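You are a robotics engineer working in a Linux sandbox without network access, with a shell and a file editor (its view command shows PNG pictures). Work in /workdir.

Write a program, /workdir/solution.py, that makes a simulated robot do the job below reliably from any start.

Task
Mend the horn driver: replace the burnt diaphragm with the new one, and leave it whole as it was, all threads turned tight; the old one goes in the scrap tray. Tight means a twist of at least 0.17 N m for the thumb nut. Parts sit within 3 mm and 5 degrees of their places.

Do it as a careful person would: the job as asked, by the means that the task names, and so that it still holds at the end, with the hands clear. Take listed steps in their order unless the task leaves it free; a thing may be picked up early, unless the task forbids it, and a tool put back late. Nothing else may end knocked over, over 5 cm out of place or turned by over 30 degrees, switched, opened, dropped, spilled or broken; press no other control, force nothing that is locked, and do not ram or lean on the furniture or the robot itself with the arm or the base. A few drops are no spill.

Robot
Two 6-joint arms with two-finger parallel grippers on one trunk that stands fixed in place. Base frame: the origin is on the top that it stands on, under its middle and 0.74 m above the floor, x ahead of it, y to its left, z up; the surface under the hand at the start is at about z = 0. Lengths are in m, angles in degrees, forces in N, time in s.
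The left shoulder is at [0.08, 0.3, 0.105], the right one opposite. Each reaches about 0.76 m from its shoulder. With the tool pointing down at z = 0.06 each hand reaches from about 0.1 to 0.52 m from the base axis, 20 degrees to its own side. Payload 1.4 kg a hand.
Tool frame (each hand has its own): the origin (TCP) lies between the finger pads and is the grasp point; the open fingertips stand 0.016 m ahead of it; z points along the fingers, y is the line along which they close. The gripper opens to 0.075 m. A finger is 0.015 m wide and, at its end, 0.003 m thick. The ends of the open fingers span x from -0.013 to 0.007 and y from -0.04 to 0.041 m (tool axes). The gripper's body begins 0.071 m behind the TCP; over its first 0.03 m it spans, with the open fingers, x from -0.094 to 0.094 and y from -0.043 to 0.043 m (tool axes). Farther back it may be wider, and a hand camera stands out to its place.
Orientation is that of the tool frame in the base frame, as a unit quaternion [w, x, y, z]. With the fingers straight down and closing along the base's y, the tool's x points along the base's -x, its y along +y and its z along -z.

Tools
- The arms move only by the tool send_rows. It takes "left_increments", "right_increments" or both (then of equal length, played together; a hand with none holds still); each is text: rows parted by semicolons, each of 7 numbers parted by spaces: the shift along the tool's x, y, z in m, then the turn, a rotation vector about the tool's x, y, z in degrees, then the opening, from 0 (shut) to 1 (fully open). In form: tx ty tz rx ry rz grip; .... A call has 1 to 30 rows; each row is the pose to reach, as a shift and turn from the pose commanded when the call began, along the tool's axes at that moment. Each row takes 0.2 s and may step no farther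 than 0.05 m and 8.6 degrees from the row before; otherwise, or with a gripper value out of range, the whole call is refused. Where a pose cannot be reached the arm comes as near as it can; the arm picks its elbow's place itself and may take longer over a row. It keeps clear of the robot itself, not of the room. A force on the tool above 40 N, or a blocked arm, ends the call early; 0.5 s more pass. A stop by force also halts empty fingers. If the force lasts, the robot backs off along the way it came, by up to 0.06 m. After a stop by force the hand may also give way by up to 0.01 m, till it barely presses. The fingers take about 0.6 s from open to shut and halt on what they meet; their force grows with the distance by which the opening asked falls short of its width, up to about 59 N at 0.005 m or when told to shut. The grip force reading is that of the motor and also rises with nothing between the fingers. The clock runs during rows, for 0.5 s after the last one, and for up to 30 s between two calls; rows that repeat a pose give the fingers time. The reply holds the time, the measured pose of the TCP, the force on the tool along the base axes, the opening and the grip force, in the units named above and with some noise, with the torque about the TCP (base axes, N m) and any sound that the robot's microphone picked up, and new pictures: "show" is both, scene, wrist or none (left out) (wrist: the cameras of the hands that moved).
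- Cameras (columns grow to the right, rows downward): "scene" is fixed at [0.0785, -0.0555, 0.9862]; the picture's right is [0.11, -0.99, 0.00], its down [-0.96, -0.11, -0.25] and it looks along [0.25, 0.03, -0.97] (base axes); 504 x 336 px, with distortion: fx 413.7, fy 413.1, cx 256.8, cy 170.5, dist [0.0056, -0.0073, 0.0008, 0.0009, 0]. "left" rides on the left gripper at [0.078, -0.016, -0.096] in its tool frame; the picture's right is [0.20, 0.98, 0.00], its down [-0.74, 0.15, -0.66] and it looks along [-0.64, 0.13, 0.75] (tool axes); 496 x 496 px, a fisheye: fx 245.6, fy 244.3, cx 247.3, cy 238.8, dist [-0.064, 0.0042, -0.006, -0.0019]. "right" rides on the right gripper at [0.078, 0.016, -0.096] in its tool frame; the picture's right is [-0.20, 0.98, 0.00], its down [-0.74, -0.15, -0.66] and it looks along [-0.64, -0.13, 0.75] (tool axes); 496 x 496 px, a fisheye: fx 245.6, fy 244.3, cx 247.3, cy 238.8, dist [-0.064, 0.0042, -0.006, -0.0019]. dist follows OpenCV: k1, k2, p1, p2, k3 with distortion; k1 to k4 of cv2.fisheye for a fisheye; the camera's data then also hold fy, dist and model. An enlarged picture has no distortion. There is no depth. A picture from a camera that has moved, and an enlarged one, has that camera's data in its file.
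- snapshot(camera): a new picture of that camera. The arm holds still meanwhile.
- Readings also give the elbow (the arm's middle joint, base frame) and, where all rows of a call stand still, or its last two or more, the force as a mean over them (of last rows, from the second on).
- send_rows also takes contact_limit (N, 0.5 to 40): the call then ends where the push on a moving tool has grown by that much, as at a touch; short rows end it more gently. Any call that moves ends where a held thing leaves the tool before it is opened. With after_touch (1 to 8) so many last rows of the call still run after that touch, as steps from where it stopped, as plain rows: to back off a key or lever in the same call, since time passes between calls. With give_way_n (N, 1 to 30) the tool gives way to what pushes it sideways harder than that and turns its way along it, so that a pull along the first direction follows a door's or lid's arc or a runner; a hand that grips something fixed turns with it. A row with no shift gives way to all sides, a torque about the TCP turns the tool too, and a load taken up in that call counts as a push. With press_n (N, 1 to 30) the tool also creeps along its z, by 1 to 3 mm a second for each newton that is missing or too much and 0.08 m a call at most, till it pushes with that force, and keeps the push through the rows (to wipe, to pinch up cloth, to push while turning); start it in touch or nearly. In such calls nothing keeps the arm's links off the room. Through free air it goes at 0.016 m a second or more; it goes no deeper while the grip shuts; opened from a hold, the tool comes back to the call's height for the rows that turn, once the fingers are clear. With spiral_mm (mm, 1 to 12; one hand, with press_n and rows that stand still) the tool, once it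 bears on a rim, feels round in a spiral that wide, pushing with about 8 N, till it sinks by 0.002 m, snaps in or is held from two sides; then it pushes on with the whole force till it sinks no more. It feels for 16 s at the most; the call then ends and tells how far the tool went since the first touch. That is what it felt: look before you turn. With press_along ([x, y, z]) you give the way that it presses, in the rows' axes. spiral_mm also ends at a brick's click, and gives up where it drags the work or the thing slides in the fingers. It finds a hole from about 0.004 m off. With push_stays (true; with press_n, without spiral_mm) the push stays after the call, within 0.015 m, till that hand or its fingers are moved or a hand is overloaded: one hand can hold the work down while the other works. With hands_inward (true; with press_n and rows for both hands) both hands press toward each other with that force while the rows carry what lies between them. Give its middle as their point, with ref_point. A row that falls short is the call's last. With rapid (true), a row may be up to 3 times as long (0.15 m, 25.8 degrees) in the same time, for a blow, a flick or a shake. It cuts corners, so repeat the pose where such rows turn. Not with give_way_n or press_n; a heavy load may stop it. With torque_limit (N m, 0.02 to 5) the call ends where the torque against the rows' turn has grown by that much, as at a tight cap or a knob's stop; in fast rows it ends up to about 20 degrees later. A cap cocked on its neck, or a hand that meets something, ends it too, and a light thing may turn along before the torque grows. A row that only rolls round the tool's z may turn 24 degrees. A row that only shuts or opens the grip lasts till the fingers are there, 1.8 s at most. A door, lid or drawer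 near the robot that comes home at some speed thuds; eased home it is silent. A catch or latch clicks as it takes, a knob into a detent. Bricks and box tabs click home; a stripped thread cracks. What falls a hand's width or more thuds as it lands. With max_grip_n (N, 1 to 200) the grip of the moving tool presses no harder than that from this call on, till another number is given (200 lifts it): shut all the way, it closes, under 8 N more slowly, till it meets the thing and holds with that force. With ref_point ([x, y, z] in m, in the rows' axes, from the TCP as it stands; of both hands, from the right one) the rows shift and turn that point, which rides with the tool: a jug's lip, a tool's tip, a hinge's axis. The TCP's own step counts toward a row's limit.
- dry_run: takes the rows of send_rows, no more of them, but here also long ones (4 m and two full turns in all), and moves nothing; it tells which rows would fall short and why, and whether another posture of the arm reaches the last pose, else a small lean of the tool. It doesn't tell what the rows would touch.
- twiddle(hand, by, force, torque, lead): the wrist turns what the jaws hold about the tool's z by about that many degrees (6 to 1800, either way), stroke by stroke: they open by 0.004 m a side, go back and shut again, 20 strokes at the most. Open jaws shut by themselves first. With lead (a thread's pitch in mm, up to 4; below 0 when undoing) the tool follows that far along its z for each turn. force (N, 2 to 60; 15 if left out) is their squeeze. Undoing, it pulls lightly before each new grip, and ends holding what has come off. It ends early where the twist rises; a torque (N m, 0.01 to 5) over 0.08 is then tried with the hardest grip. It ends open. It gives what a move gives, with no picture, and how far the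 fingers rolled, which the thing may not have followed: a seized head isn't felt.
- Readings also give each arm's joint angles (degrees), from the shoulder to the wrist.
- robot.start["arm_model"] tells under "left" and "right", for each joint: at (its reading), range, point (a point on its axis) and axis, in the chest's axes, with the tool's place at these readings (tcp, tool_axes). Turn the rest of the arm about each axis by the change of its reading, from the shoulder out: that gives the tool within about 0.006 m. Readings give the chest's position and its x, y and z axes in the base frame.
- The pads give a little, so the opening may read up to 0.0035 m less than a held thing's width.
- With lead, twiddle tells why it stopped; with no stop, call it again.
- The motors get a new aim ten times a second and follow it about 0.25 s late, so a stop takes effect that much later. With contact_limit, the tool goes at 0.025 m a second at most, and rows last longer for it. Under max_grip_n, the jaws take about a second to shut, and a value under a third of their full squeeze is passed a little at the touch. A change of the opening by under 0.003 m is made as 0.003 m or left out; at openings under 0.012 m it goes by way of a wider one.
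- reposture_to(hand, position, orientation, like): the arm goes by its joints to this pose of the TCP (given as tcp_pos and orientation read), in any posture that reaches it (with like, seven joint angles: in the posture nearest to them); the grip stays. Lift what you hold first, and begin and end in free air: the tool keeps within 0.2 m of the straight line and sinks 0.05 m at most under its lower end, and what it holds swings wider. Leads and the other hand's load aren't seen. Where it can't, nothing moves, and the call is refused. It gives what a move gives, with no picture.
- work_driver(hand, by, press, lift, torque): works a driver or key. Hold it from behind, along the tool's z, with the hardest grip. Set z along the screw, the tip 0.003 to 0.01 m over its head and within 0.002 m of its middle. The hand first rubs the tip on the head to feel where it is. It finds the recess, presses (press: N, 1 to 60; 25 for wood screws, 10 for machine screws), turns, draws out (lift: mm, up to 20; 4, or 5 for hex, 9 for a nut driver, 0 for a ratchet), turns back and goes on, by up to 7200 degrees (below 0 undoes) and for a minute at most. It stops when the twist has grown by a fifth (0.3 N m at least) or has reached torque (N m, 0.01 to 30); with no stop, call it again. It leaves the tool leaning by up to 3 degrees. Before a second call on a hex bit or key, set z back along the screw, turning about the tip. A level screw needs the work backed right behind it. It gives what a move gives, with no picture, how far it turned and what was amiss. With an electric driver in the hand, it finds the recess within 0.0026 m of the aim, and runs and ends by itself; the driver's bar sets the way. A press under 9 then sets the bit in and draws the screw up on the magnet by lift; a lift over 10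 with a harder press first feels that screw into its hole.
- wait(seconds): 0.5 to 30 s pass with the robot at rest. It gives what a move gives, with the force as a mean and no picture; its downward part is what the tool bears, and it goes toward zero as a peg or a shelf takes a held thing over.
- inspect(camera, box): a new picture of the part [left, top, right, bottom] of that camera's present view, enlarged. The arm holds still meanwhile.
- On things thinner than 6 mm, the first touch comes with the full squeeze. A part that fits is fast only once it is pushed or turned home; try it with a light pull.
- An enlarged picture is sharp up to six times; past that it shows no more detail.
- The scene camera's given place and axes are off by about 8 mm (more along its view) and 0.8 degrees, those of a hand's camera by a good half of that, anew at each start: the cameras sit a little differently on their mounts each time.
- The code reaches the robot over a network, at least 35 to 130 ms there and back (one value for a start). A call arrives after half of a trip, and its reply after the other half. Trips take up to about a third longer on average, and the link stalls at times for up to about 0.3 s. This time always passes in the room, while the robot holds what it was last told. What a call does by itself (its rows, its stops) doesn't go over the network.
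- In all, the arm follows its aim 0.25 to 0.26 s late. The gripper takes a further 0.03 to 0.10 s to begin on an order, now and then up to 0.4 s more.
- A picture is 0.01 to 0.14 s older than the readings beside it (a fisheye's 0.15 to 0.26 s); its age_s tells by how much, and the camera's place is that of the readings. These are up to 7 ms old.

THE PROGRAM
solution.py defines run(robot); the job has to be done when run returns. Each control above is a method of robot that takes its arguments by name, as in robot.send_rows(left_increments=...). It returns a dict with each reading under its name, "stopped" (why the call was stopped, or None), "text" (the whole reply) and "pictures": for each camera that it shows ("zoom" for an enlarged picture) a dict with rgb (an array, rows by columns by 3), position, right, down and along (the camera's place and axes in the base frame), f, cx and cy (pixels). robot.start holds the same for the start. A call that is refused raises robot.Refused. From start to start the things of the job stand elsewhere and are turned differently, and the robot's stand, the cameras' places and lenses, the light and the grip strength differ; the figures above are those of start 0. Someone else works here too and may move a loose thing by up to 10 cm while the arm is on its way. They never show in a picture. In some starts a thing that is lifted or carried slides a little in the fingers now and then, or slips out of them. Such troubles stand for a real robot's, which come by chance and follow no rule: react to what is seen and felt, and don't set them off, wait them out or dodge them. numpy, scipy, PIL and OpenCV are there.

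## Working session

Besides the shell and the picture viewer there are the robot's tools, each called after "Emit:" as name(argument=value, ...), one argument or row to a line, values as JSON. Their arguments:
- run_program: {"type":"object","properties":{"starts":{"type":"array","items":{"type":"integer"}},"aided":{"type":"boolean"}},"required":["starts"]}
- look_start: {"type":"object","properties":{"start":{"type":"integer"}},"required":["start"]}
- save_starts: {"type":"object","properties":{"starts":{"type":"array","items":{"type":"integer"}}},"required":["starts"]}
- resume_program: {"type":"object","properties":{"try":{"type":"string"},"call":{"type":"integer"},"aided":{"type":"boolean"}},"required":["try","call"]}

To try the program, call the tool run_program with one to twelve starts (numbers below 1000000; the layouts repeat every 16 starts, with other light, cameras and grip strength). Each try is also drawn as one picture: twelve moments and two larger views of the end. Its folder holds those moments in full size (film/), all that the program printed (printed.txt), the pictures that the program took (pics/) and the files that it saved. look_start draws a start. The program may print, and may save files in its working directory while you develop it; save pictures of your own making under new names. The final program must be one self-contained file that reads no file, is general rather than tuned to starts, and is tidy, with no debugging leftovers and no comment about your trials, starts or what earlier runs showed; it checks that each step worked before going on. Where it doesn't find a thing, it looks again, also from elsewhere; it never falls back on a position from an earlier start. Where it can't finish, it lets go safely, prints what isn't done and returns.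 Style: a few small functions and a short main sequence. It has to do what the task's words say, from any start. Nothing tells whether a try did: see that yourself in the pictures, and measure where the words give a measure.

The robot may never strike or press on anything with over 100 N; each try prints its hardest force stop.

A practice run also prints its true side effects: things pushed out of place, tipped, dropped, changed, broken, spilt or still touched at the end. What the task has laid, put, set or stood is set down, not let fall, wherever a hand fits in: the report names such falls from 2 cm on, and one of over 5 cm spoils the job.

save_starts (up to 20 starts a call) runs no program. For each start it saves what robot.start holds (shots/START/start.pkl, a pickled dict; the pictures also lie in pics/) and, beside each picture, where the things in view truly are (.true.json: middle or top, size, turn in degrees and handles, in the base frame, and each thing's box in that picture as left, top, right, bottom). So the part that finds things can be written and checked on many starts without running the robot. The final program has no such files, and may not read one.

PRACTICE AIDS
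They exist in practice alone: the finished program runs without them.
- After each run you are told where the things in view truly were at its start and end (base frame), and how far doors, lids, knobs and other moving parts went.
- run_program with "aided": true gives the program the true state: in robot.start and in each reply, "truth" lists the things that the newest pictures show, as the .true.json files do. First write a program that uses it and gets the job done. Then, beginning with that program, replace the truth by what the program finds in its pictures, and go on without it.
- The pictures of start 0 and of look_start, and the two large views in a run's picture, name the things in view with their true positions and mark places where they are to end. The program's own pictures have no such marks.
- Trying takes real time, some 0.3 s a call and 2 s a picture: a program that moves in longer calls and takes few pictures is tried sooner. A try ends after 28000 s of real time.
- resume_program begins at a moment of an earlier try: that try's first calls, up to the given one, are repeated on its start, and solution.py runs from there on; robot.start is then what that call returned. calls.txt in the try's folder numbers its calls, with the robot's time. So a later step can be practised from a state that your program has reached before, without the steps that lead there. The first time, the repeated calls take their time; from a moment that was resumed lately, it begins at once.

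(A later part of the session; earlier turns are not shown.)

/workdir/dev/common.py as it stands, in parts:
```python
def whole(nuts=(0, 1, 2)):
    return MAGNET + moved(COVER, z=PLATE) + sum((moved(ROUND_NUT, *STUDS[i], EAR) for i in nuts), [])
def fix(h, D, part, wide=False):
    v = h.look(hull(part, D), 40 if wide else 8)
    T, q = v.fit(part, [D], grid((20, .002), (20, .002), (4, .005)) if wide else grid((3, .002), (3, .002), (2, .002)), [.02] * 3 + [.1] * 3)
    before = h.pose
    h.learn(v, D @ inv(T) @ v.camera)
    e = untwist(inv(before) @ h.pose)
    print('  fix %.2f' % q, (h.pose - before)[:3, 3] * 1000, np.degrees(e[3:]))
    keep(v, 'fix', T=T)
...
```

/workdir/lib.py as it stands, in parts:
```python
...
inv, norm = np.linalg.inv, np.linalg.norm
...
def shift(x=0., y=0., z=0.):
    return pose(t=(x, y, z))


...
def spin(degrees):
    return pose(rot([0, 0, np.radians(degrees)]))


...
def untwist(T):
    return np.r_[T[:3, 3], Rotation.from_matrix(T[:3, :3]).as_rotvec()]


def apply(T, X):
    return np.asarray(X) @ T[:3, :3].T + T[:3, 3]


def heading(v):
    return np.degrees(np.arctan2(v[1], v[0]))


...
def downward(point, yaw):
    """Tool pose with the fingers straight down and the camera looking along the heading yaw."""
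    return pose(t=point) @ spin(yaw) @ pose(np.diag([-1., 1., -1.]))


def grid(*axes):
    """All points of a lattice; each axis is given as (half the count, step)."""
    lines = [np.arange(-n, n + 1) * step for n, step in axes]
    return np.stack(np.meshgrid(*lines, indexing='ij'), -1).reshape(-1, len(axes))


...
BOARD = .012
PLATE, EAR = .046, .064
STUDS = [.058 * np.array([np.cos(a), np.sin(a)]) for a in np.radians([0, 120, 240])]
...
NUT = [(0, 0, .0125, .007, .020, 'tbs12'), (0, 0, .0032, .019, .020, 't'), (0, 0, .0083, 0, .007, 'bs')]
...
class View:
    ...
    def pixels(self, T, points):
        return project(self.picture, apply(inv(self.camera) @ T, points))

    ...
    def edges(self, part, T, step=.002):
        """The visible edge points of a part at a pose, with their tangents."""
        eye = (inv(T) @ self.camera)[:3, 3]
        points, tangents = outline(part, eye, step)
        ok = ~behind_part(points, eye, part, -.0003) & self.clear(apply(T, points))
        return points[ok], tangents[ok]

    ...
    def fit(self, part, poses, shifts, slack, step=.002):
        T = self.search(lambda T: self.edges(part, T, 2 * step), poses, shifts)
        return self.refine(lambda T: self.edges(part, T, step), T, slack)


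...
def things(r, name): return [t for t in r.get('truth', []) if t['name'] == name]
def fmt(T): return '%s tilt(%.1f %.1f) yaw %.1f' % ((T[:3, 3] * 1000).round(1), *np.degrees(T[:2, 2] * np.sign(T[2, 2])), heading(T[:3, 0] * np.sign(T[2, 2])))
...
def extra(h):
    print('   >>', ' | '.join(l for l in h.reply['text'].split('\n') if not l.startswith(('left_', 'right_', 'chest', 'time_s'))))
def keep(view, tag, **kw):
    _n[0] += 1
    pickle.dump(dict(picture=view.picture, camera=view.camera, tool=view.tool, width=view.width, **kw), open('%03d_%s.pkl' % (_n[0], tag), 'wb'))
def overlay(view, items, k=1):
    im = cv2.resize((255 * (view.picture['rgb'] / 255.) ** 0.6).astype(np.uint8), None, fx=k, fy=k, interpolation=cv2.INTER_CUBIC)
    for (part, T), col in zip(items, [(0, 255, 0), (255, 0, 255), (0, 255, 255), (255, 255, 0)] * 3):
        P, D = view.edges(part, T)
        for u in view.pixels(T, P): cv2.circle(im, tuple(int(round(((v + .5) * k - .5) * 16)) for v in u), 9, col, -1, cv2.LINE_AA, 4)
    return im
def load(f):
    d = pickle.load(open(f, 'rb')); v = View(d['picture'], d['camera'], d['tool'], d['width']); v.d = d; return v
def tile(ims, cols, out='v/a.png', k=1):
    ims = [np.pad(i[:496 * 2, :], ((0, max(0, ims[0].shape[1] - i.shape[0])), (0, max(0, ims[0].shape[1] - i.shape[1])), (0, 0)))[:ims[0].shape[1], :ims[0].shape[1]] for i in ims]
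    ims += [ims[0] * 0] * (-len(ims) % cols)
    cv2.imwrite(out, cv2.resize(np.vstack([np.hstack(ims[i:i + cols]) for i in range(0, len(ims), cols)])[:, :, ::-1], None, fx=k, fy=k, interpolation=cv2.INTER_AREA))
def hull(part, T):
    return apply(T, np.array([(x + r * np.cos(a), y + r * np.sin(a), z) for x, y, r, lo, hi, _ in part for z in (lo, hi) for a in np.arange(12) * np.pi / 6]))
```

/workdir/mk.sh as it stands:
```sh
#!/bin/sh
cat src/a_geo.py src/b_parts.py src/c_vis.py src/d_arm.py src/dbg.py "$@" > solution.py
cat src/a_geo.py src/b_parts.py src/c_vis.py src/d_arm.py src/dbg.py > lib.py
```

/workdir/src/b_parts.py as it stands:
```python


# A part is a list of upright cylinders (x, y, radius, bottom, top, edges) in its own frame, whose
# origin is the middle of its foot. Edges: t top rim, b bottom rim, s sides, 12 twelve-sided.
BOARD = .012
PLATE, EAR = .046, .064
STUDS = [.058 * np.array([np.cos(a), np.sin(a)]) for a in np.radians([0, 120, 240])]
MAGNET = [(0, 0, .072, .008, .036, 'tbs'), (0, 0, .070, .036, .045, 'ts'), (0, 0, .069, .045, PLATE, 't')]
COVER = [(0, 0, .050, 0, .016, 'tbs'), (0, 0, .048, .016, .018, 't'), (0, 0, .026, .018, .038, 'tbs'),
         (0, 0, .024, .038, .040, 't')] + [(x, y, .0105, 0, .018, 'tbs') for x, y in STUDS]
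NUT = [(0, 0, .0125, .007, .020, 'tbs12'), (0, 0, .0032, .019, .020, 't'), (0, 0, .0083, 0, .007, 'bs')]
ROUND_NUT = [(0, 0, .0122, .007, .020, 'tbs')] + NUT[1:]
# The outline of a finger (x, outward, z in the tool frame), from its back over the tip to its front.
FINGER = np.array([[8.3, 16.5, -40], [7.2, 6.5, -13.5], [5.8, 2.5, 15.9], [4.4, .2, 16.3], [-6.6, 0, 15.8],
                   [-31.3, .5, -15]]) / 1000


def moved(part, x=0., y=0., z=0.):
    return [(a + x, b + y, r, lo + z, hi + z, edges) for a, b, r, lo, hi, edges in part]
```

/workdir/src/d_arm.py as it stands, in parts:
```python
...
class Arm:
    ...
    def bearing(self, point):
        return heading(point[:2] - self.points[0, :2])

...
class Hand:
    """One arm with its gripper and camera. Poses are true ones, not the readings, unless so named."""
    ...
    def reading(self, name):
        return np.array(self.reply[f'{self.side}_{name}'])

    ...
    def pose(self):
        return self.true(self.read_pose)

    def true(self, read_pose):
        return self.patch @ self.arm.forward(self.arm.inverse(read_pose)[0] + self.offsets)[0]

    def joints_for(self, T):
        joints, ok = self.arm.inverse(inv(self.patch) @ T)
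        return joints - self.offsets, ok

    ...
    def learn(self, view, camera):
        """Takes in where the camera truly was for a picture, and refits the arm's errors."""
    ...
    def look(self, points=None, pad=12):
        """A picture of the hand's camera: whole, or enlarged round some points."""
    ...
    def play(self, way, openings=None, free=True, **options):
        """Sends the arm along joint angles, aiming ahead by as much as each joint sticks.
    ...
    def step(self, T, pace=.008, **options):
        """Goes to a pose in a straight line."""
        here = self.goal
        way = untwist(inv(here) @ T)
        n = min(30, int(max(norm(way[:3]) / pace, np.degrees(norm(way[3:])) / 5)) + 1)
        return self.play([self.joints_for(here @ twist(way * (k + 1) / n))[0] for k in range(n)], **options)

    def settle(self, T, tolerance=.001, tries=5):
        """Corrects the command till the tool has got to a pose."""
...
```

```bash
cd /workdir; cat > t11.py <<'E'
from lib import *
exec(open('dev/common.py').read())
a=load('runs/010_start0/001_fix.pkl'); b=load('runs/010_start0/002_nut.pkl')
tile([overlay(a,[(whole((0,1)),a.d['T'])],1.5), overlay(b,[(NUT,b.d['T'])],1.5)],2)
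E
python3 t11.py; cat dev/e6.py; head -c 5000 runs/009_start0/printed.txt
```

```text
def arc(h, s, y0, y1, z0, z1, per=22):
    n = int(abs(y1 - y0) / per) + 1
    return [h.joints_for(downward(s + [0, 0, z], y))[0] for y, z in zip(np.linspace(y0, y1, n + 1)[1:], np.linspace(z0, z1, n + 1)[1:])]
def rel(h, s, tag):
    print(tag, 't%.0f' % h.reply['time_s'], (h.pose[:3, 3] - s) * 1000, 'tilt %.1f' % tilt(h.pose), 'F', h.reading('wrist_force'), 'T', h.reading('wrist_torque'), 'w%.1f' % (h.width * 1000), h.reading('grasp_force'), h.reply['stopped'] or '')
def run(robot):
    h, D = setup(robot)
    s = apply(D, [*STUDS[2], EAR]); yaw = h.arm.bearing(s); y0, y1 = yaw - 105, yaw + 105
    h.grip(.038)
    for y in (y1, yaw, y0):
        G = downward(s + [0, 0, .046], y)
        h.travel(G); rel(h, s, 'over'); h.settle(G); rel(h, s, 'over'); fix(h, D, whole())
    z = .022
    G = downward(s + [0, 0, z], y0); h.step(G); rel(h, s, 'down'); h.settle(G); rel(h, s, 'at')
    for i in range(24):
        way = [h.joints] + arc(h, s, y0, y1, z, z + .0006)
        h.play(way, [.018] * len(way), rapid=True); z += .0006; rel(h, s, '%d fw' % i)
        if i == 0: extra(h)
        if i >= 4:
            q = h.joints; z0 = h.pose[2, 3]
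            h.step(shift(z=.006) @ h.pose); rel(h, s, '   pull')
            if h.pose[2, 3] - z0 > .004: break
            h.step(shift(z=-.006) @ h.pose)
        way = [h.joints] + arc(h, s, y1, y0, z, z)
        h.play(way, [.036] * len(way), rapid=True); rel(h, s, '   bk')
        if i % 3 == 0: fix(h, D, whole((0, 1)))
    h.step(shift(z=.012) @ h.pose); rel(h, s, 'up')
    keep(h.look(hull(whole(), D)), 'held'); keep(h.look(hull(NUT, h.pose @ shift(z=.022) @ pose(np.diag([1., -1, -1]))), 20), 'held')
cal 0.9865531325340271 [-1.02 -0.64  3.11  0.04  0.06  0.17]
  fix 0.73 [-5.17 10.72 -1.07] [ 1.72 -2.84  0.35]
  fix 0.71 [ 0.1   0.22 -0.37] [0.06 0.01 0.03]
over t12 [-2.89 -0.07 44.44] tilt 0.5 F [-0.7 -1.9 -0.4] T [ 0.   -0.03  0.  ] w38.0 0.3 
over t14 [-0.    0.52 45.63] tilt 0.2 F [-0.3  0.1 -0.9] T [-0.03  0.02  0.02] w38.0 0.2 
  fix 0.76 [-2.25  0.8  -0.3 ] [ 0.22 -0.1  -0.25]
over t18 [-0.27 -0.38 46.37] tilt 0.4 F [-2.5 -1.3 -0.6] T [0.01 0.01 0.03] w38.0 0.2 
over t18 [-0.27 -0.38 46.37] tilt 0.4 F [-2.5 -1.3 -0.6] T [0.01 0.01 0.03] w38.0 0.2 
  fix 0.72 [ 2.3  -1.59 -0.22] [ 0.16 -0.02 -0.13]
over t23 [ 0.63  1.15 45.36] tilt 0.4 F [1.5 1.3 1.2] T [ 0.04 -0.01  0.05] w38.0 0.1 
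over t25 [ 0.15 -0.   45.99] tilt 0.1 F [-0.9 -0.6 -0.5] T [-0.02  0.    0.02] w38.0 0.1 
  fix 0.79 [-1.03 -1.37  2.  ] [0.15 0.33 0.22]
down t27 [-0.08 -0.36 22.65] tilt 0.3 F [ 0.4 -0.3 -0.1] T [-0.03  0.02 -0.01] w38.0 0.0 
at t27 [-0.08 -0.36 22.65] tilt 0.3 F [ 0.4 -0.3 -0.1] T [-0.03  0.02 -0.01] w38.0 0.0 
0 fw t30 [-2.19  0.45 22.56] tilt 0.5 F [-1.   0.2  1.4] T [ 0.39 -0.16 -0.04] w22.3 53.8 
   >> right joints allow a turn about the tool's z of: [230.0, -10.0]
   bk t34 [ 2.07 -1.08 20.12] tilt 0.7 F [2.2 1.4 0.4] T [0.04 0.03 0.02] w36.3 0.1 
  fix 0.77 [0.45 0.55 0.2 ] [ 0.12 -0.03 -0.24]
1 fw t37 [-2.24  1.18 22.34] tilt 0.9 F [-0.3  1.   1.6] T [ 0.25 -0.05 -0.08] w23.7 58.3 
   bk t40 [ 3.45 -1.56 22.07] tilt 0.9 F [0.9 0.3 0.3] T [0.05 0.   0.02] w35.7 0.0 
2 fw t43 [-2.74  1.46 23.85] tilt 1.0 F [1.3 2.4 2.2] T [-0.01  0.14 -0.1 ] w23.5 57.3 
   bk t46 [ 4.05 -1.65 23.02] tilt 1.1 F [1.8 1.7 0.6] T [0.01 0.03 0.01] w35.5 0.1 
3 fw t49 [-3.56  1.76 24.68] tilt 1.1 F [-0.2  1.4  2.2] T [ 0.18  0.12 -0.04] w22.3 57.6 
   bk t52 [ 4.64 -1.03 24.18] tilt 1.3 F [1.5 0.7 0.6] T [-0.01  0.06  0.01] w36.1 0.1 
  fix 0.77 [-1.08 -1.03  0.05] [-0.03 -0.   -0.36]
4 fw t55 [-4.23  0.83 26.61] tilt 1.1 F [0.8 4.3 3.2] T [-0.4   0.28 -0.02] w23.5 57.5 
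   pull t56 [-4.83  0.23 26.8 ] tilt 1.0 F [-0.5 -0.3 -7.4] T [-0.05  0.01 -0.06] w23.5 56.6 
   bk t60 [ 4.3   0.45 25.35] tilt 1.1 F [1.7 1.4 0.6] T [ 0.03  0.   -0.01] w35.7 0.4 
5 fw t63 [-3.23  0.53 27.03] tilt 0.8 F [-0.1  1.1  1. ] T [ 0.16 -0.06 -0.06] w23.5 58.0 
   pull t63 [-3.41  0.02 27.4 ] tilt 0.9 F [ 1.1  0.7 -4.9] T [ 0.11 -0.08 -0.05] w23.5 57.8 
   bk t67 [ 4.62 -0.27 26.71] tilt 1.3 F [1.3 1.5 1. ] T [-0.01 -0.02  0.03] w35.5 0.0 
6 fw t70 [-3.55  0.63 27.86] tilt 0.8 F [-0.1  1.7  3.1] T [ 0.12  0.21 -0.04] w22.1 51.0 
   pull t71 [-3.95  0.63 28.31] tilt 0.8 F [ 0.3 -0.1 -4.8] T [ 0.1   0.04 -0.05] w22.1 50.9 
   bk t75 [ 3.69  0.04 28.77] tilt 1.2 F [1.1 0.9 0.4] T [0.02 0.02 0.05] w36.1 0.0 
  fix 0.77 [-0.01  0.5  -0.2 ] [-0.01  0.01  0.06]
7 fw t78 [-3.39  1.23 30.13] tilt 0.6 F [0.9 2.4 2.7] T [-0.12  0.2  -0.04] w23.5 57.5 
   pull t79 [-3.16  0.42 29.85] tilt 0.5 F [-1.2 -0.9 -6. ] T [ 0.09 -0.1  -0.02] w23.5 57.6 
   bk t82 [ 3.5   0.22 27.6 ] tilt 1.3 F [1.6 1.8 0.4] T [ 0.   -0.03 -0.01] w35.7 0.1 
8 fw t85 [-3.68  1.34 28.88] tilt 0.7 F [2.4 2.6 3.4] T [-0.33  0.33 -0.05] w23.5 57.1 
   pull t86 [-3.33 -0.1  29.35] tilt 0.7 F [ 1.6  0.  -6.1] T [-0.05  0.04 -0.04] w23.5 57.9 
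   bk t90 [ 3.03 -1.85 29.58] tilt 0.9 F [ 1.6  1.5 -0.2] T [-0.02  0.03  0.03] w35.7 0.0 
9 fw t93 [-3.73  1.07 31.41] tilt 1.2 F [0.  3.  3.8] T [-0.23  0.28 -0.07] w22.1 50.9 
   pull t94 [-4.55  1.28 31.39] tilt 1.2 F [-1.6 -1.1 -4.6] T [-0.06  0.08 -0.04] w22.1 50.8 
   bk t98 [ 4.94 -0.89 27.16] tilt 1.3 F [ 1.4  1.1 -0.1] T [ 0.   -0.01  0.03] w36.1 0.0 
  fix 0.78 [ 0.02 -0.14  0.18] [ 0.03 -0.02  0.07]
10 fw t101 [-4.16  0.94 28.37] tilt 0.7 F [0.  2.2 1.6] T [-0.02  0.06  0.01] w23.7 57.8 
   pull t102 [-4.03  0.21 30.05] tilt 0.7 F [-0.1  1.7 -1. ] T [ 0.05  0.02 -0.06] w23.7 58.0 
   bk t106 [ 3.65 -1.59 29.04] tilt 0.9 F [1.  1.6 0.1] T [-0.01  0.01  0.04] w35.7 0.0 
11 fw t109 [-3.45  0.81 30.47] tilt 0.7 F [1.4 2.3 1.3] T [-0.04  0.04 -0.01] w23.7 57.8 
   pull t110 [-3.66  0.38 34.54] tilt 0.6 F [-0.9 -0.2 -1.4] T [ 0.02  0.03 -0.02] w23.7 57.7 
up t110 [-2.6   1.28 47.26] tilt 0.7 F [ 0.3 -0.7 -1.6] T [ 0.06  0.   -0.02] w23.7 57.9 
```

View /workdir/v/a.png

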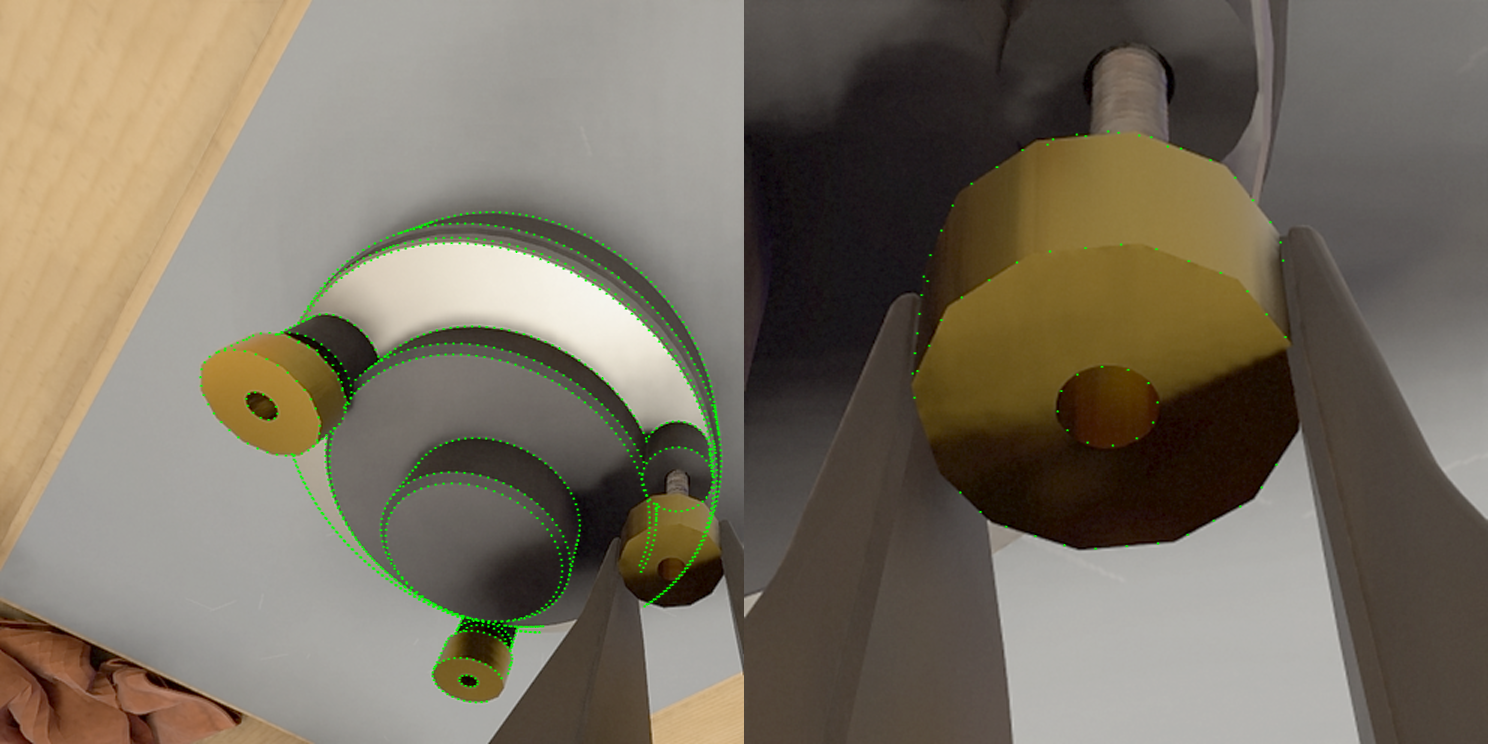

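```bash
cd /workdir; cat > dev/res.py <<'E'

def resumed(robot, start, runs, D, side='right', opening=.018):
    import glob
    st = pickle.load(open('/workdir/shots/%d/start.pkl' % start, 'rb'))
    class R: pass
    r = R(); r.start = st
    h = Hand(r, side); h.robot = robot
    h.reply = robot.wait(seconds=.5); h.aim = h.joints; h.opening = opening
    vs = [load(f) for run in runs for f in sorted(glob.glob('/workdir/runs/%s/*_fix.pkl' % run))]
    h.mount = inv(vs[-1].tool) @ vs[-1].camera
    for v in vs: h.learn(v, D @ inv(v.d['T']) @ v.camera)
    return h
FLIP = pose(np.diag([1., -1, -1]))
def nut_in_hand(h):
    N0 = h.pose @ shift(z=.022) @ FLIP
    v = h.look(hull(NUT, N0), 20)
    N, q = v.fit(NUT, [N0 @ spin(a) for a in range(0, 30, 5)], grid((6, .001), (6, .001), (4, .0015)), [.01] * 3 + [.05, .05, .5], step=.001)
    keep(v, 'nut', T=N)
    held = inv(v.tool) @ N
    print('nut %.2f' % q, fmt(N), 'in hand', held[:3, 3] * 1000, held[:3, 2])
    return held
E
cat > dev/e8.py <<'E'

def run(robot):
    D = shift(.3, .004, BOARD) @ spin(5)
    h = resumed(robot, 0, ['009_start0'], D)
    s = apply(D, [*STUDS[2], EAR]); yaw = h.arm.bearing(s); y0, y1 = yaw - 105, yaw + 105
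    fix(h, D, whole((0, 1)))
    held = nut_in_hand(h)
    def tool_for(z, y=y1): return shift(*(s + [0, 0, z] - apply(downward([0, 0, 0], y), held[:3, 3]))) @ downward([0, 0, 0], y)
    def nrel(tag): print(tag, 't%.0f' % h.reply['time_s'], ((h.pose @ held)[:3, 3] - s) * 1000, 'yaw %.0f' % heading(-h.pose[:3, 0]), 'F', h.reading('wrist_force'), h.reading('wrist_torque'), 'w%.1f' % (h.width * 1000), h.reply['stopped'] or '')
    def turn(a, b, z0, z1, per=22):
        n = int(abs(b - a) / per) + 1
        return [h.joints_for(tool_for(z, y))[0] for y, z in zip(np.linspace(a, b, n + 1)[1:], np.linspace(z0, z1, n + 1)[1:])]
    h.settle(tool_for(.016)); nrel('over')
    h.step(tool_for(.013)); nrel('near')
    h.play([h.aim] * 2, press_n=6, spiral_mm=3); nrel('spiral'); extra(h)
    h.aim, h.lag = h.joints, np.zeros(6)
    z = (h.pose @ held)[2, 3] - s[2]
    if z > .0095: return
    h.step(shift(z=-.002) @ h.goal, free=False); nrel('push')
    for a in range(0, 210, 42):
        h.play(turn(y1 - a, y1 - a - 42, z - .003, z - .003), free=False, rapid=True, torque_limit=.15); nrel('fw')
    held = nut_in_hand(h)
    G = h.goal
    h.step(shift(z=.009) @ G, free=False); nrel('pull')
    h.step(G, free=False); nrel('back')
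E
./mk.sh dev/common.py dev/res.py dev/e8.py
```

```text
(no output)
```

Emit:
resume_program(
  try="009_start0",
  call=61,
)

```text
start 0: the program ran to its end; ended at 133 s after 8 calls; force stops 0; side effects: hd nut2 is still touched; picture: runs/011_start0/film.png
truly, at the start (base frame, m): horn driver magnet middle [0.3, 0.004, 0.05], turned -85.0 degrees; new diaphragm middle [0.147, 0.128, 0.023], turned 25.0 degrees; back cover middle [0.309, 0.005, 0.078], turned -85.0 degrees; thumb nut middle [0.358, 0.009, 0.086], turned -85.0 degrees; thumb nut middle [0.267, 0.052, 0.086], turned -85.0 degrees; thumb nut middle [0.276, -0.048, 0.086], turned -85.0 degrees; scrap top [0.33, -0.245, 0.016], turned -90.0 degrees; orange band t-shirt middle [0.394, 0.395, 0.039], its own corners (two of the hem, then the upper outer ends) [[0.396, 0.325, 0.001], [0.362, 0.404, 0.002], [0.491, 0.406, 0.001], [0.324, 0.337, 0.001]], the middle of its top edge [0.452, 0.468, 0.009], 17% lying open; scrap tray middle [0.33, -0.245, 0.025], turned -90.0 degrees; yellow patch lead middle [0.391, -0.395, 0.003]; yellow patch plug middle [0.257, -0.381, 0.007], turned -101.0 degrees; green patch lead middle [0.391, -0.46, 0.003]; yellow patch plug middle [0.257, -0.409, 0.007], turned -167.0 degrees; green patch plug middle [0.257, -0.446, 0.007], turned -127.0 degrees; green patch plug middle [0.257, -0.474, 0.007], turned -100.0 degrees; horn driver leaflet middle [0.599, -0.14, 0.133], turned -101.0 degrees
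truly, at the end (base frame, m): horn driver magnet middle [0.3, 0.004, 0.05], turned -85.0 degrees; new diaphragm middle [0.147, 0.128, 0.023], turned 25.0 degrees; back cover middle [0.31, 0.005, 0.078], turned -85.0 degrees; thumb nut middle [0.358, 0.009, 0.086], turned -85.0 degrees; thumb nut middle [0.267, 0.051, 0.086], turned -85.0 degrees; thumb nut middle [0.279, -0.05, 0.098], turned -76.0 degrees; scrap top [0.33, -0.245, 0.016], turned -90.0 degrees; driver board middle [0.27, -0.01, 0.006], turned -90.0 degrees; orange band t-shirt middle [0.394, 0.395, 0.039], its own corners (two of the hem, then the upper outer ends) [[0.396, 0.325, 0.001], [0.362, 0.404, 0.002], [0.491, 0.406, 0.001], [0.324, 0.337, 0.001]], the middle of its top edge [0.452, 0.468, 0.009], 17% lying open; scrap tray middle [0.33, -0.245, 0.025], turned -90.0 degrees; horn driver leaflet middle [0.599, -0.14, 0.133], turned -101.0 degrees; yellow patch plug middle [0.257, -0.381, 0.007], turned -101.0 degrees; yellow patch plug middle [0.257, -0.409, 0.007], turned -167.0 degrees; yellow patch lead middle [0.391, -0.395, 0.003]; red patch lead middle [0.05, 0.445, 0.003]; green patch plug middle [0.257, -0.446, 0.007], turned -127.0 degrees
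  fix 0.70 [-0.95  1.74 -2.37] [0.09 0.07 0.49]
nut 0.74 [277.1 -47.7  99.3] tilt(-0.4 -0.6) yaw -16.5 in hand [ 3.75 -0.14 21.98] [-0.01  0.   -1.  ]
over t114 [ 0.27 -0.85 15.67] yaw 155 F [-0.8  0.2 -1.2] [-0.03  0.03  0.  ] w23.7 
near t115 [ 0.5   0.14 14.12] yaw 154 F [-0.2 -0.2  1.1] [0.   0.03 0.  ] w23.7 
spiral t133 [ 1.09 -0.27 11.57] yaw 154 F [-1.5  0.4  7.9] [ 0.   -0.01 -0.01] w23.7 
   >> right joints allow a turn about the tool's z of: [230.0, -10.0] | the right tool went since the first touch: [0.0002, 0.0001, 0.0]
```

```bash
cd /workdir; python3 -c "
import json
d=json.load(open('shots/0/pics/000_scene.true.json'))
for t in (d if isinstance(d,list) else d['things'])[:8]: print(t)
"; ls runs/011_start0 runs/011_start0/pics; cat runs/011_start0/calls.txt | tail -12
```

```text
{'name': 'horn driver magnet', 'centre': [0.3, 0.004, 0.05], 'size': [0.144, 0.144, 0.076], 'yaw': -85.0, 'tilt': 0, 'foot_top_z': [0.012, 0.088], 'box': [209, 152, 270, 213]}
{'name': 'new diaphragm', 'centre': [0.147, 0.128, 0.023], 'size': [0.058, 0.058, 0.021], 'yaw': 25.0, 'tilt': 0, 'foot_top_z': [0.012, 0.033], 'box': [167, 229, 193, 254]}
{'name': 'back cover', 'centre': [0.309, 0.005, 0.078], 'size': [0.121, 0.119, 0.04], 'yaw': -85.0, 'tilt': 0, 'foot_top_z': [0.058, 0.098], 'box': [214, 157, 265, 201]}
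{'name': 'thumb nut', 'centre': [0.358, 0.009, 0.086], 'size': [0.025, 0.025, 0.02], 'yaw': -85.0, 'tilt': 0, 'foot_top_z': [0.076, 0.096], 'box': [235, 147, 245, 159]}
{'name': 'thumb nut', 'centre': [0.267, 0.052, 0.086], 'size': [0.025, 0.025, 0.02], 'yaw': -85.0, 'tilt': 0, 'foot_top_z': [0.076, 0.096], 'box': [211, 183, 222, 195]}
{'name': 'thumb nut', 'centre': [0.276, -0.048, 0.086], 'size': [0.025, 0.025, 0.02], 'yaw': -85.0, 'tilt': 0, 'foot_top_z': [0.076, 0.096], 'box': [255, 184, 267, 196]}
{'name': 'scrap', 'top': [0.33, -0.245, 0.016], 'size': [0.114, 0.094], 'yaw': -90.0}
{'name': 'orange band t-shirt', 'centre': [0.394, 0.395, 0.039], 'corners': [[0.329, 0.468, 0.002], [0.282, 0.32, 0.01], [0.488, 0.37, 0.002], [0.478, 0.473, 0.021]], 'top_z': 0.139, 'own_corners': [[0.396, 0.325, 0.001], [0.362, 0.404, 0.002], [0.491, 0.406, 0.001], [0.324, 0.337, 0.001]], 'lies_open': 0.17, 'neck': [0.452, 0.468, 0.009], 'box': [70, 91, 124, 179]}
runs/011_start0:
001_fix.pkl
002_nut.pkl
calls.txt
film
film.png
pics
printed.txt
solution.py

runs/011_start0/pics:
081_zoom.json
081_zoom.png
082_zoom.json
082_zoom.png
58 105.5 s send_rows
59 108.8 s send_rows
60 109.5 s send_rows
61 110.5 s send_rows
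62 111.6 s wait
63 111.9 s inspect
64 112.1 s inspect
65 112.9 s send_rows
66 113.7 s send_rows
67 114.5 s send_rows
68 115.2 s send_rows
69 132.6 s send_rows
```

View /workdir/runs/011_start0/film.png

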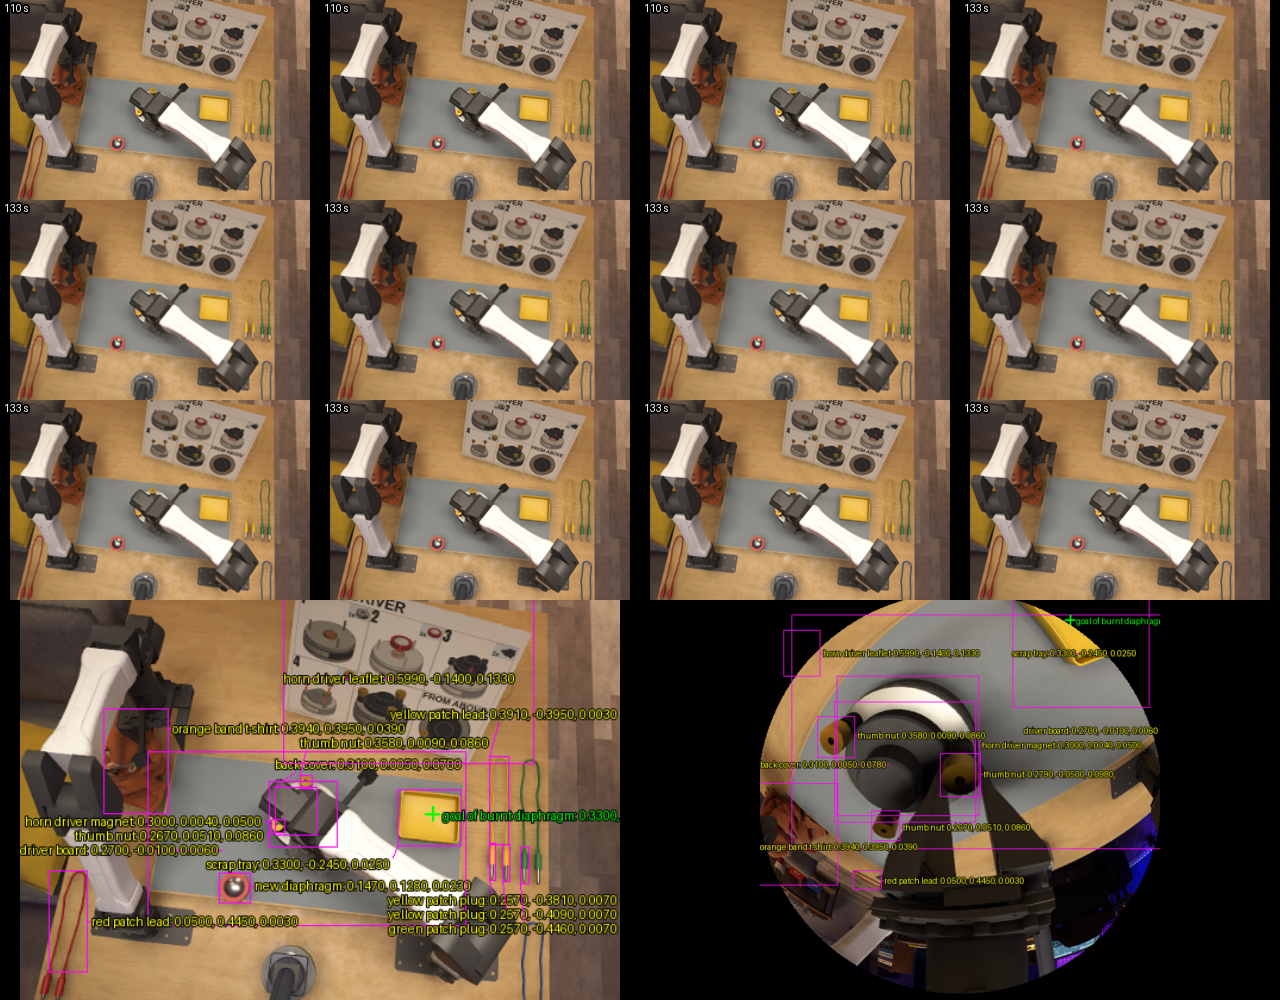

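```bash
cd /workdir; cat > t11.py <<'E'
from lib import *
exec(open('dev/common.py').read())
a=load('runs/011_start0/001_fix.pkl'); b=load('runs/011_start0/002_nut.pkl')
D = shift(.3, .004, BOARD) @ spin(5)
stud=[(*STUDS[2],.003,EAR,EAR+.012,'tbs'),(*STUDS[2],.0038,EAR-.001,EAR,'t')]
print(fmt(a.d['T']), fmt(b.d['T']))
print(fmt(a.camera), fmt(b.camera))
b.screens=[(NUT,b.d['T'])]
im=overlay(b,[(whole((0,1))+stud,D)],2)
im2=cv2.resize((255*(a.picture['rgb']/255.)**.4).astype(np.uint8),None,fx=2,fy=2,interpolation=cv2.INTER_CUBIC)
P,_=a.edges(whole((0,1))+stud,a.d['T'],.004)
for u in a.pixels(a.d['T'],P): cv2.circle(im2, tuple(int(round(((v + .5) * 2 - .5) * 16)) for v in u), 12, (0,255,0), -1, cv2.LINE_AA, 4)
tile([im2,im],2)
E
python3 t11.py
```

```text
[300.4   2.4  14.3] tilt(0.1 0.0) yaw 5.5 [277.1 -47.7  99.3] tilt(-0.4 -0.6) yaw -16.5
[337.4 -95.4 217.1] tilt(30.1 -23.3) yaw 52.6 [335.9 -94.3 214.8] tilt(29.9 -23.6) yaw 52.1
```

View /workdir/v/a.png

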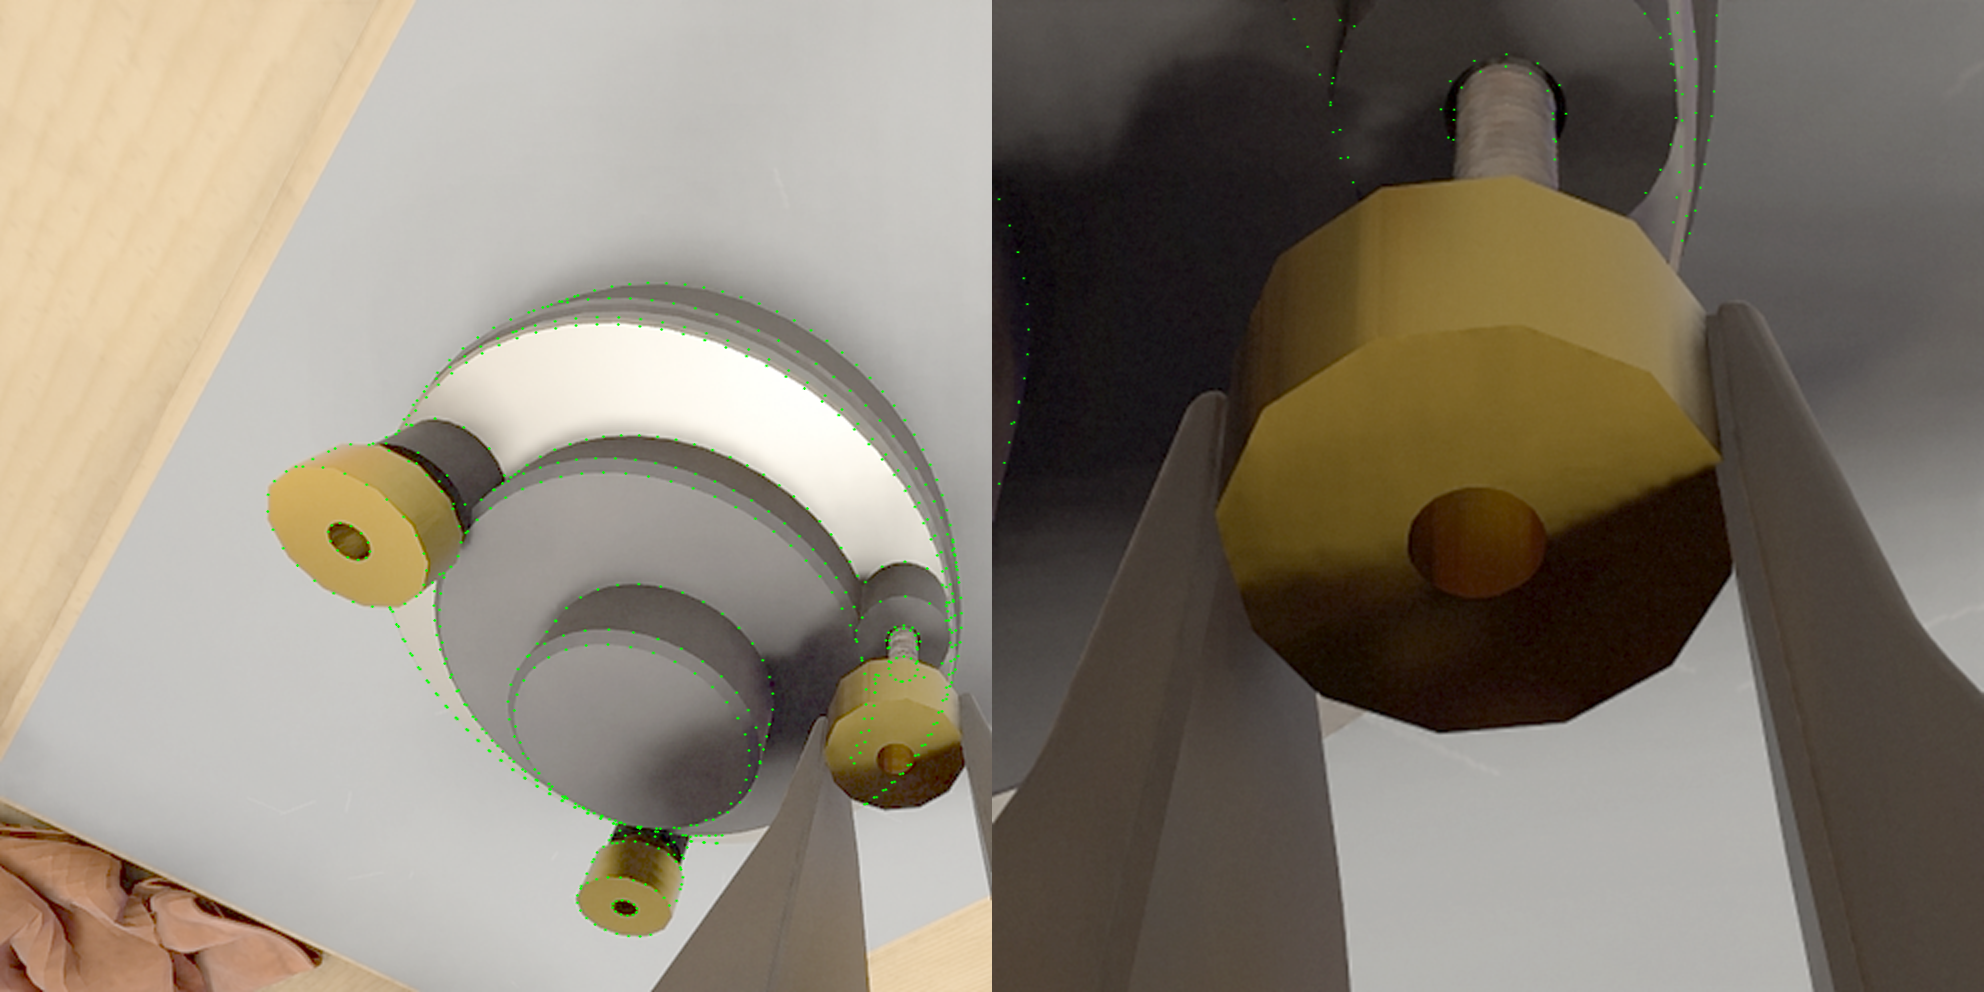

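```bash
cd /workdir; cat > dev/e9.py <<'E'

def run(robot):
    D = shift(.3, .004, BOARD) @ spin(5)
    h = resumed(robot, 0, ['009_start0'], D)
    s = apply(D, [*STUDS[2], EAR]); yaw = h.arm.bearing(s); y0, y1 = yaw - 105, yaw + 105
    stud = [(*STUDS[2], .003, EAR, EAR + .009, 's'), (*STUDS[2], .0038, EAR - .001, EAR, 't')]
    fix(h, D, whole((0, 1)))
    held = nut_in_hand(h)
    def tool_for(z, y=y1): return shift(*(s + [0, 0, z] - apply(downward([0, 0, 0], y), held[:3, 3]))) @ downward([0, 0, 0], y)
    def nrel(tag): print(tag, 't%.0f' % h.reply['time_s'], ((h.pose @ held)[:3, 3] - s) * 1000, 'F', h.reading('wrist_force'), h.reading('wrist_torque'), 'w%.1f' % (h.width * 1000), h.reply['stopped'] or '')
    def see():
        v = h.look(hull(whole(), D), 8); v.screens = [(NUT, v.tool @ held)]
        T, q = v.fit(whole((0, 1)) + stud, [D], grid((3, .002), (3, .002), (2, .002)), [.02] * 3 + [.1] * 3)
        tool = D @ inv(T) @ v.tool
        e = untwist(inv(v.tool) @ tool)
        r = robot.snapshot(camera='right')
        print('   seen %.2f' % q, ((tool @ held)[:3, 3] - s) * 1000, 'tool-frame dev', e[:3] * 1000, np.degrees(e[3:]), [(t['centre'], t['tilt']) for t in things(r, 'thumb nut') if t['centre'][1] < -.02])
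    see()
    h.settle(tool_for(.016)); nrel('over'); see()
    for z in (.013, .011, .009, .007, .005, .003, .007, .011, .015):
        h.step(tool_for(z), free=z > .012); nrel('dn %.0f' % (z * 1000)); see()
    nut_in_hand(h)
E
./mk.sh dev/common.py dev/res.py dev/e9.py
```

```text
(no output)
```

Emit:
resume_program(
  try="009_start0",
  call=61,
  aided=true,
)

```text
start 0: the program ran to its end; ended at 123 s after 38 calls; force stops 0; side effects: hd nut2 is still touched; picture: runs/012_start0/film.png
truly, at the start (base frame, m): horn driver magnet middle [0.3, 0.004, 0.05], turned -85.0 degrees; new diaphragm middle [0.147, 0.128, 0.023], turned 25.0 degrees; back cover middle [0.309, 0.005, 0.078], turned -85.0 degrees; thumb nut middle [0.358, 0.009, 0.086], turned -85.0 degrees; thumb nut middle [0.267, 0.052, 0.086], turned -85.0 degrees; thumb nut middle [0.276, -0.048, 0.086], turned -85.0 degrees; scrap top [0.33, -0.245, 0.016], turned -90.0 degrees; orange band t-shirt middle [0.394, 0.395, 0.039], its own corners (two of the hem, then the upper outer ends) [[0.396, 0.325, 0.001], [0.362, 0.404, 0.002], [0.491, 0.406, 0.001], [0.324, 0.337, 0.001]], the middle of its top edge [0.452, 0.468, 0.009], 17% lying open; scrap tray middle [0.33, -0.245, 0.025], turned -90.0 degrees; yellow patch lead middle [0.391, -0.395, 0.003]; yellow patch plug middle [0.257, -0.381, 0.007], turned -101.0 degrees; green patch lead middle [0.391, -0.46, 0.003]; yellow patch plug middle [0.257, -0.409, 0.007], turned -167.0 degrees; green patch plug middle [0.257, -0.446, 0.007], turned -127.0 degrees; green patch plug middle [0.257, -0.474, 0.007], turned -100.0 degrees; horn driver leaflet middle [0.599, -0.14, 0.133], turned -101.0 degrees
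truly, at the end (base frame, m): horn driver magnet middle [0.3, 0.004, 0.05], turned -85.0 degrees; new diaphragm middle [0.147, 0.128, 0.023], turned 25.0 degrees; back cover middle [0.31, 0.005, 0.078], turned -85.0 degrees; thumb nut middle [0.358, 0.009, 0.086], turned -85.0 degrees; thumb nut middle [0.267, 0.051, 0.086], turned -85.0 degrees; thumb nut middle [0.278, -0.051, 0.103], turned -76.0 degrees; scrap top [0.33, -0.245, 0.016], turned -90.0 degrees; driver board middle [0.27, -0.01, 0.006], turned -90.0 degrees; orange band t-shirt middle [0.394, 0.395, 0.039], its own corners (two of the hem, then the upper outer ends) [[0.396, 0.325, 0.001], [0.362, 0.404, 0.002], [0.491, 0.406, 0.001], [0.324, 0.337, 0.001]], the middle of its top edge [0.452, 0.468, 0.009], 17% lying open; scrap tray middle [0.33, -0.245, 0.025], turned -90.0 degrees; horn driver leaflet middle [0.599, -0.14, 0.133], turned -101.0 degrees; yellow patch plug middle [0.257, -0.381, 0.007], turned -101.0 degrees; yellow patch plug middle [0.257, -0.409, 0.007], turned -167.0 degrees; yellow patch lead middle [0.391, -0.395, 0.003]; red patch lead middle [0.05, 0.445, 0.003]; green patch plug middle [0.257, -0.446, 0.007], turned -127.0 degrees
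  fix 0.70 [-0.95  1.74 -2.36] [0.08 0.07 0.48]
nut 0.74 [277.1 -47.7  99.3] tilt(-0.4 -0.6) yaw -16.6 in hand [ 3.75 -0.14 21.98] [-0.01  0.   -1.  ]
   seen 0.75 [ 1.65  0.81 23.31] tool-frame dev [ 0.04 -0.01 -0.02] [-0.01 -0.01  0.01] [([0.277, -0.048, 0.109], 1)]
over t114 [-0.65  0.22 15.99] F [0.3 1.2 0. ] [ 0.    0.02 -0.01] w23.7 
   seen 0.76 [ 2.02 -1.29 16.48] tool-frame dev [ 1.17  0.3  -0.39] [-0.01  0.08  0.09] [([0.278, -0.05, 0.102], 1)]
dn 13 t116 [-0.5   0.05 12.31] F [ 0.   0.2 -0.7] [-0.03  0.05  0.02] w23.7 
   seen 0.77 [ 1.84 -1.86 12.94] tool-frame dev [ 0.67  0.33 -0.43] [-0.01  0.    0.04] [([0.278, -0.05, 0.098], 1)]
dn 11 t116 [ 0.17 -1.04 11.93] F [-1.2  0.   1.6] [0.   0.04 0.02] w23.7 
   seen 0.78 [ 2.31 -2.4  12.37] tool-frame dev [ 0.85  0.48 -0.38] [ 0.   -0.01  0.06] [([0.278, -0.051, 0.098], 1)]
dn 9 t117 [ 0.16 -0.94 11.83] F [-0.3  0.7  3.5] [0.   0.08 0.01] w23.7 
   seen 0.79 [ 2.32 -2.42 12.36] tool-frame dev [ 0.72  0.49 -0.46] [-0.01  0.01  0.05] [([0.278, -0.051, 0.098], 1)]
dn 7 t118 [ 0.3  -1.04 11.76] F [0.1 2.  4.7] [0.02 0.01 0.03] w23.7 
   seen 0.77 [ 2.34 -2.4  12.38] tool-frame dev [ 0.69  0.49 -0.49] [-0.01  0.    0.04] [([0.278, -0.051, 0.098], 1)]
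dn 5 t119 [ 0.36 -0.97 11.71] F [-0.1  1.3  4.6] [ 0.02  0.04 -0.02] w23.7 
   seen 0.77 [ 2.4  -2.37 12.33] tool-frame dev [ 0.76  0.68 -0.54] [-0.01  0.    0.06] [([0.278, -0.051, 0.098], 1)]
dn 3 t120 [ 0.49 -0.99 11.65] F [-0.6  1.7  6.1] [ 0.01  0.04 -0.02] w23.7 
   seen 0.78 [ 2.47 -2.38 12.32] tool-frame dev [ 0.48  0.42 -0.42] [0.01 0.01 0.04] [([0.278, -0.051, 0.098], 1)]
dn 7 t121 [ 0.17 -0.92 11.83] F [-1.  -1.2  0.4] [-0.02  0.    0.03] w23.7 
   seen 0.78 [ 2.49 -2.42 12.38] tool-frame dev [ 0.7   0.46 -0.29] [0.01 0.02 0.08] [([0.278, -0.051, 0.098], 1)]
dn 11 t122 [-0.08 -2.03 13.27] F [-1.5 -1.  -1.5] [-0.02 -0.03  0.  ] w23.7 
   seen 0.78 [ 1.99 -3.25 13.53] tool-frame dev [ 0.47  0.2  -0.2 ] [0.04 0.01 0.02] [([0.278, -0.052, 0.099], 1)]
dn 15 t123 [ 0.55 -1.52 16.72] F [-0.7 -1.5 -0.6] [ 0.02  0.02 -0.03] w23.7 
   seen 0.77 [ 2.48 -2.46 17.2 ] tool-frame dev [ 0.33  0.1  -0.65] [0.04 0.   0.01] [([0.278, -0.051, 0.103], 1)]
nut 0.74 [277.7 -50.8  92.6] tilt(-0.9 0.0) yaw -16.4 in hand [ 3.72 -0.1  21.96] [-0.01 -0.   -1.  ]
```

```bash
cd /workdir; ls runs/009_start0/pics | head -5; cat runs/009_start0/pics/000_right.json; echo; cat shots/0/pics/000_right.json; echo; cat start0/pics/000_right.json; python3 -c "
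import pickle
d=pickle.load(open('shots/0/start.pkl','rb'))
print(d['right_tcp_pos'],d['right_orientation'],{k:v for k,v in d['pictures']['right'].items() if k!='rgb'})
"; ls runs/012_start0/pics | head; cat runs/012_start0/pics/08[34]*.json
```

```text
000_left.json
000_left.png
000_right.json
000_right.png
000_scene.json
{"position": [0.3227, -0.281, 0.2251], "right": [0.204, 0.979, 0.0005], "down": [0.7547, -0.1577, 0.6368], "along": [0.6235, -0.1294, -0.771], "f": 245.6, "cx": 247.3, "cy": 238.8, "fy": 244.3, "dist": [-0.064, 0.0042, -0.006, -0.0019], "model": "fisheye", "age_s": 0.196}
{"position": [0.3227, -0.281, 0.2251], "right": [0.204, 0.979, 0.0005], "down": [0.7547, -0.1577, 0.6368], "along": [0.6235, -0.1294, -0.771], "f": 245.6, "cx": 247.3, "cy": 238.8, "fy": 244.3, "dist": [-0.064, 0.0042, -0.006, -0.0019], "model": "fisheye", "age_s": 0.196}
{"position": [0.3227, -0.281, 0.2251], "right": [0.204, 0.979, 0.0005], "down": [0.7547, -0.1577, 0.6368], "along": [0.6235, -0.1294, -0.771], "f": 245.6, "cx": 247.3, "cy": 238.8, "fy": 244.3, "dist": [-0.064, 0.0042, -0.006, -0.0019], "model": "fisheye", "age_s": 0.196}[0.3975, -0.2964, 0.126] [-0.012, 0.001, 1.0, 0.002] {'position': array([ 0.3227, -0.281 ,  0.2251]), 'right': array([2.04e-01, 9.79e-01, 5.00e-04]), 'down': array([ 0.7547, -0.1577,  0.6368]), 'along': array([ 0.6235, -0.1294, -0.771 ]), 'f': 245.6, 'cx': 247.3, 'cy': 238.8, 'fy': 244.3, 'dist': array([-0.064 ,  0.0042, -0.006 , -0.0019]), 'model': 'fisheye', 'age_s': 0.196}
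081_zoom.json
081_zoom.png
082_zoom.json
082_zoom.png
083_zoom.json
083_zoom.png
084_right.json
084_right.png
088_zoom.json
088_zoom.png
{"position": [0.3488, -0.1055, 0.2139], "right": [-0.6108, -0.7906, 0.044], "down": [-0.5592, 0.47, 0.683], "along": [-0.5606, 0.3925, -0.7291], "f": 342.8, "cx": 443.5, "cy": 398.7, "age_s": 0.176}{"position": [0.3488, -0.1055, 0.2139], "right": [-0.6108, -0.7906, 0.044], "down": [-0.5592, 0.47, 0.683], "along": [-0.5606, 0.3925, -0.7291], "f": 245.6, "cx": 247.3, "cy": 238.8, "fy": 244.3, "dist": [-0.064, 0.0042, -0.006, -0.0019], "model": "fisheye", "age_s": 0.173}
```

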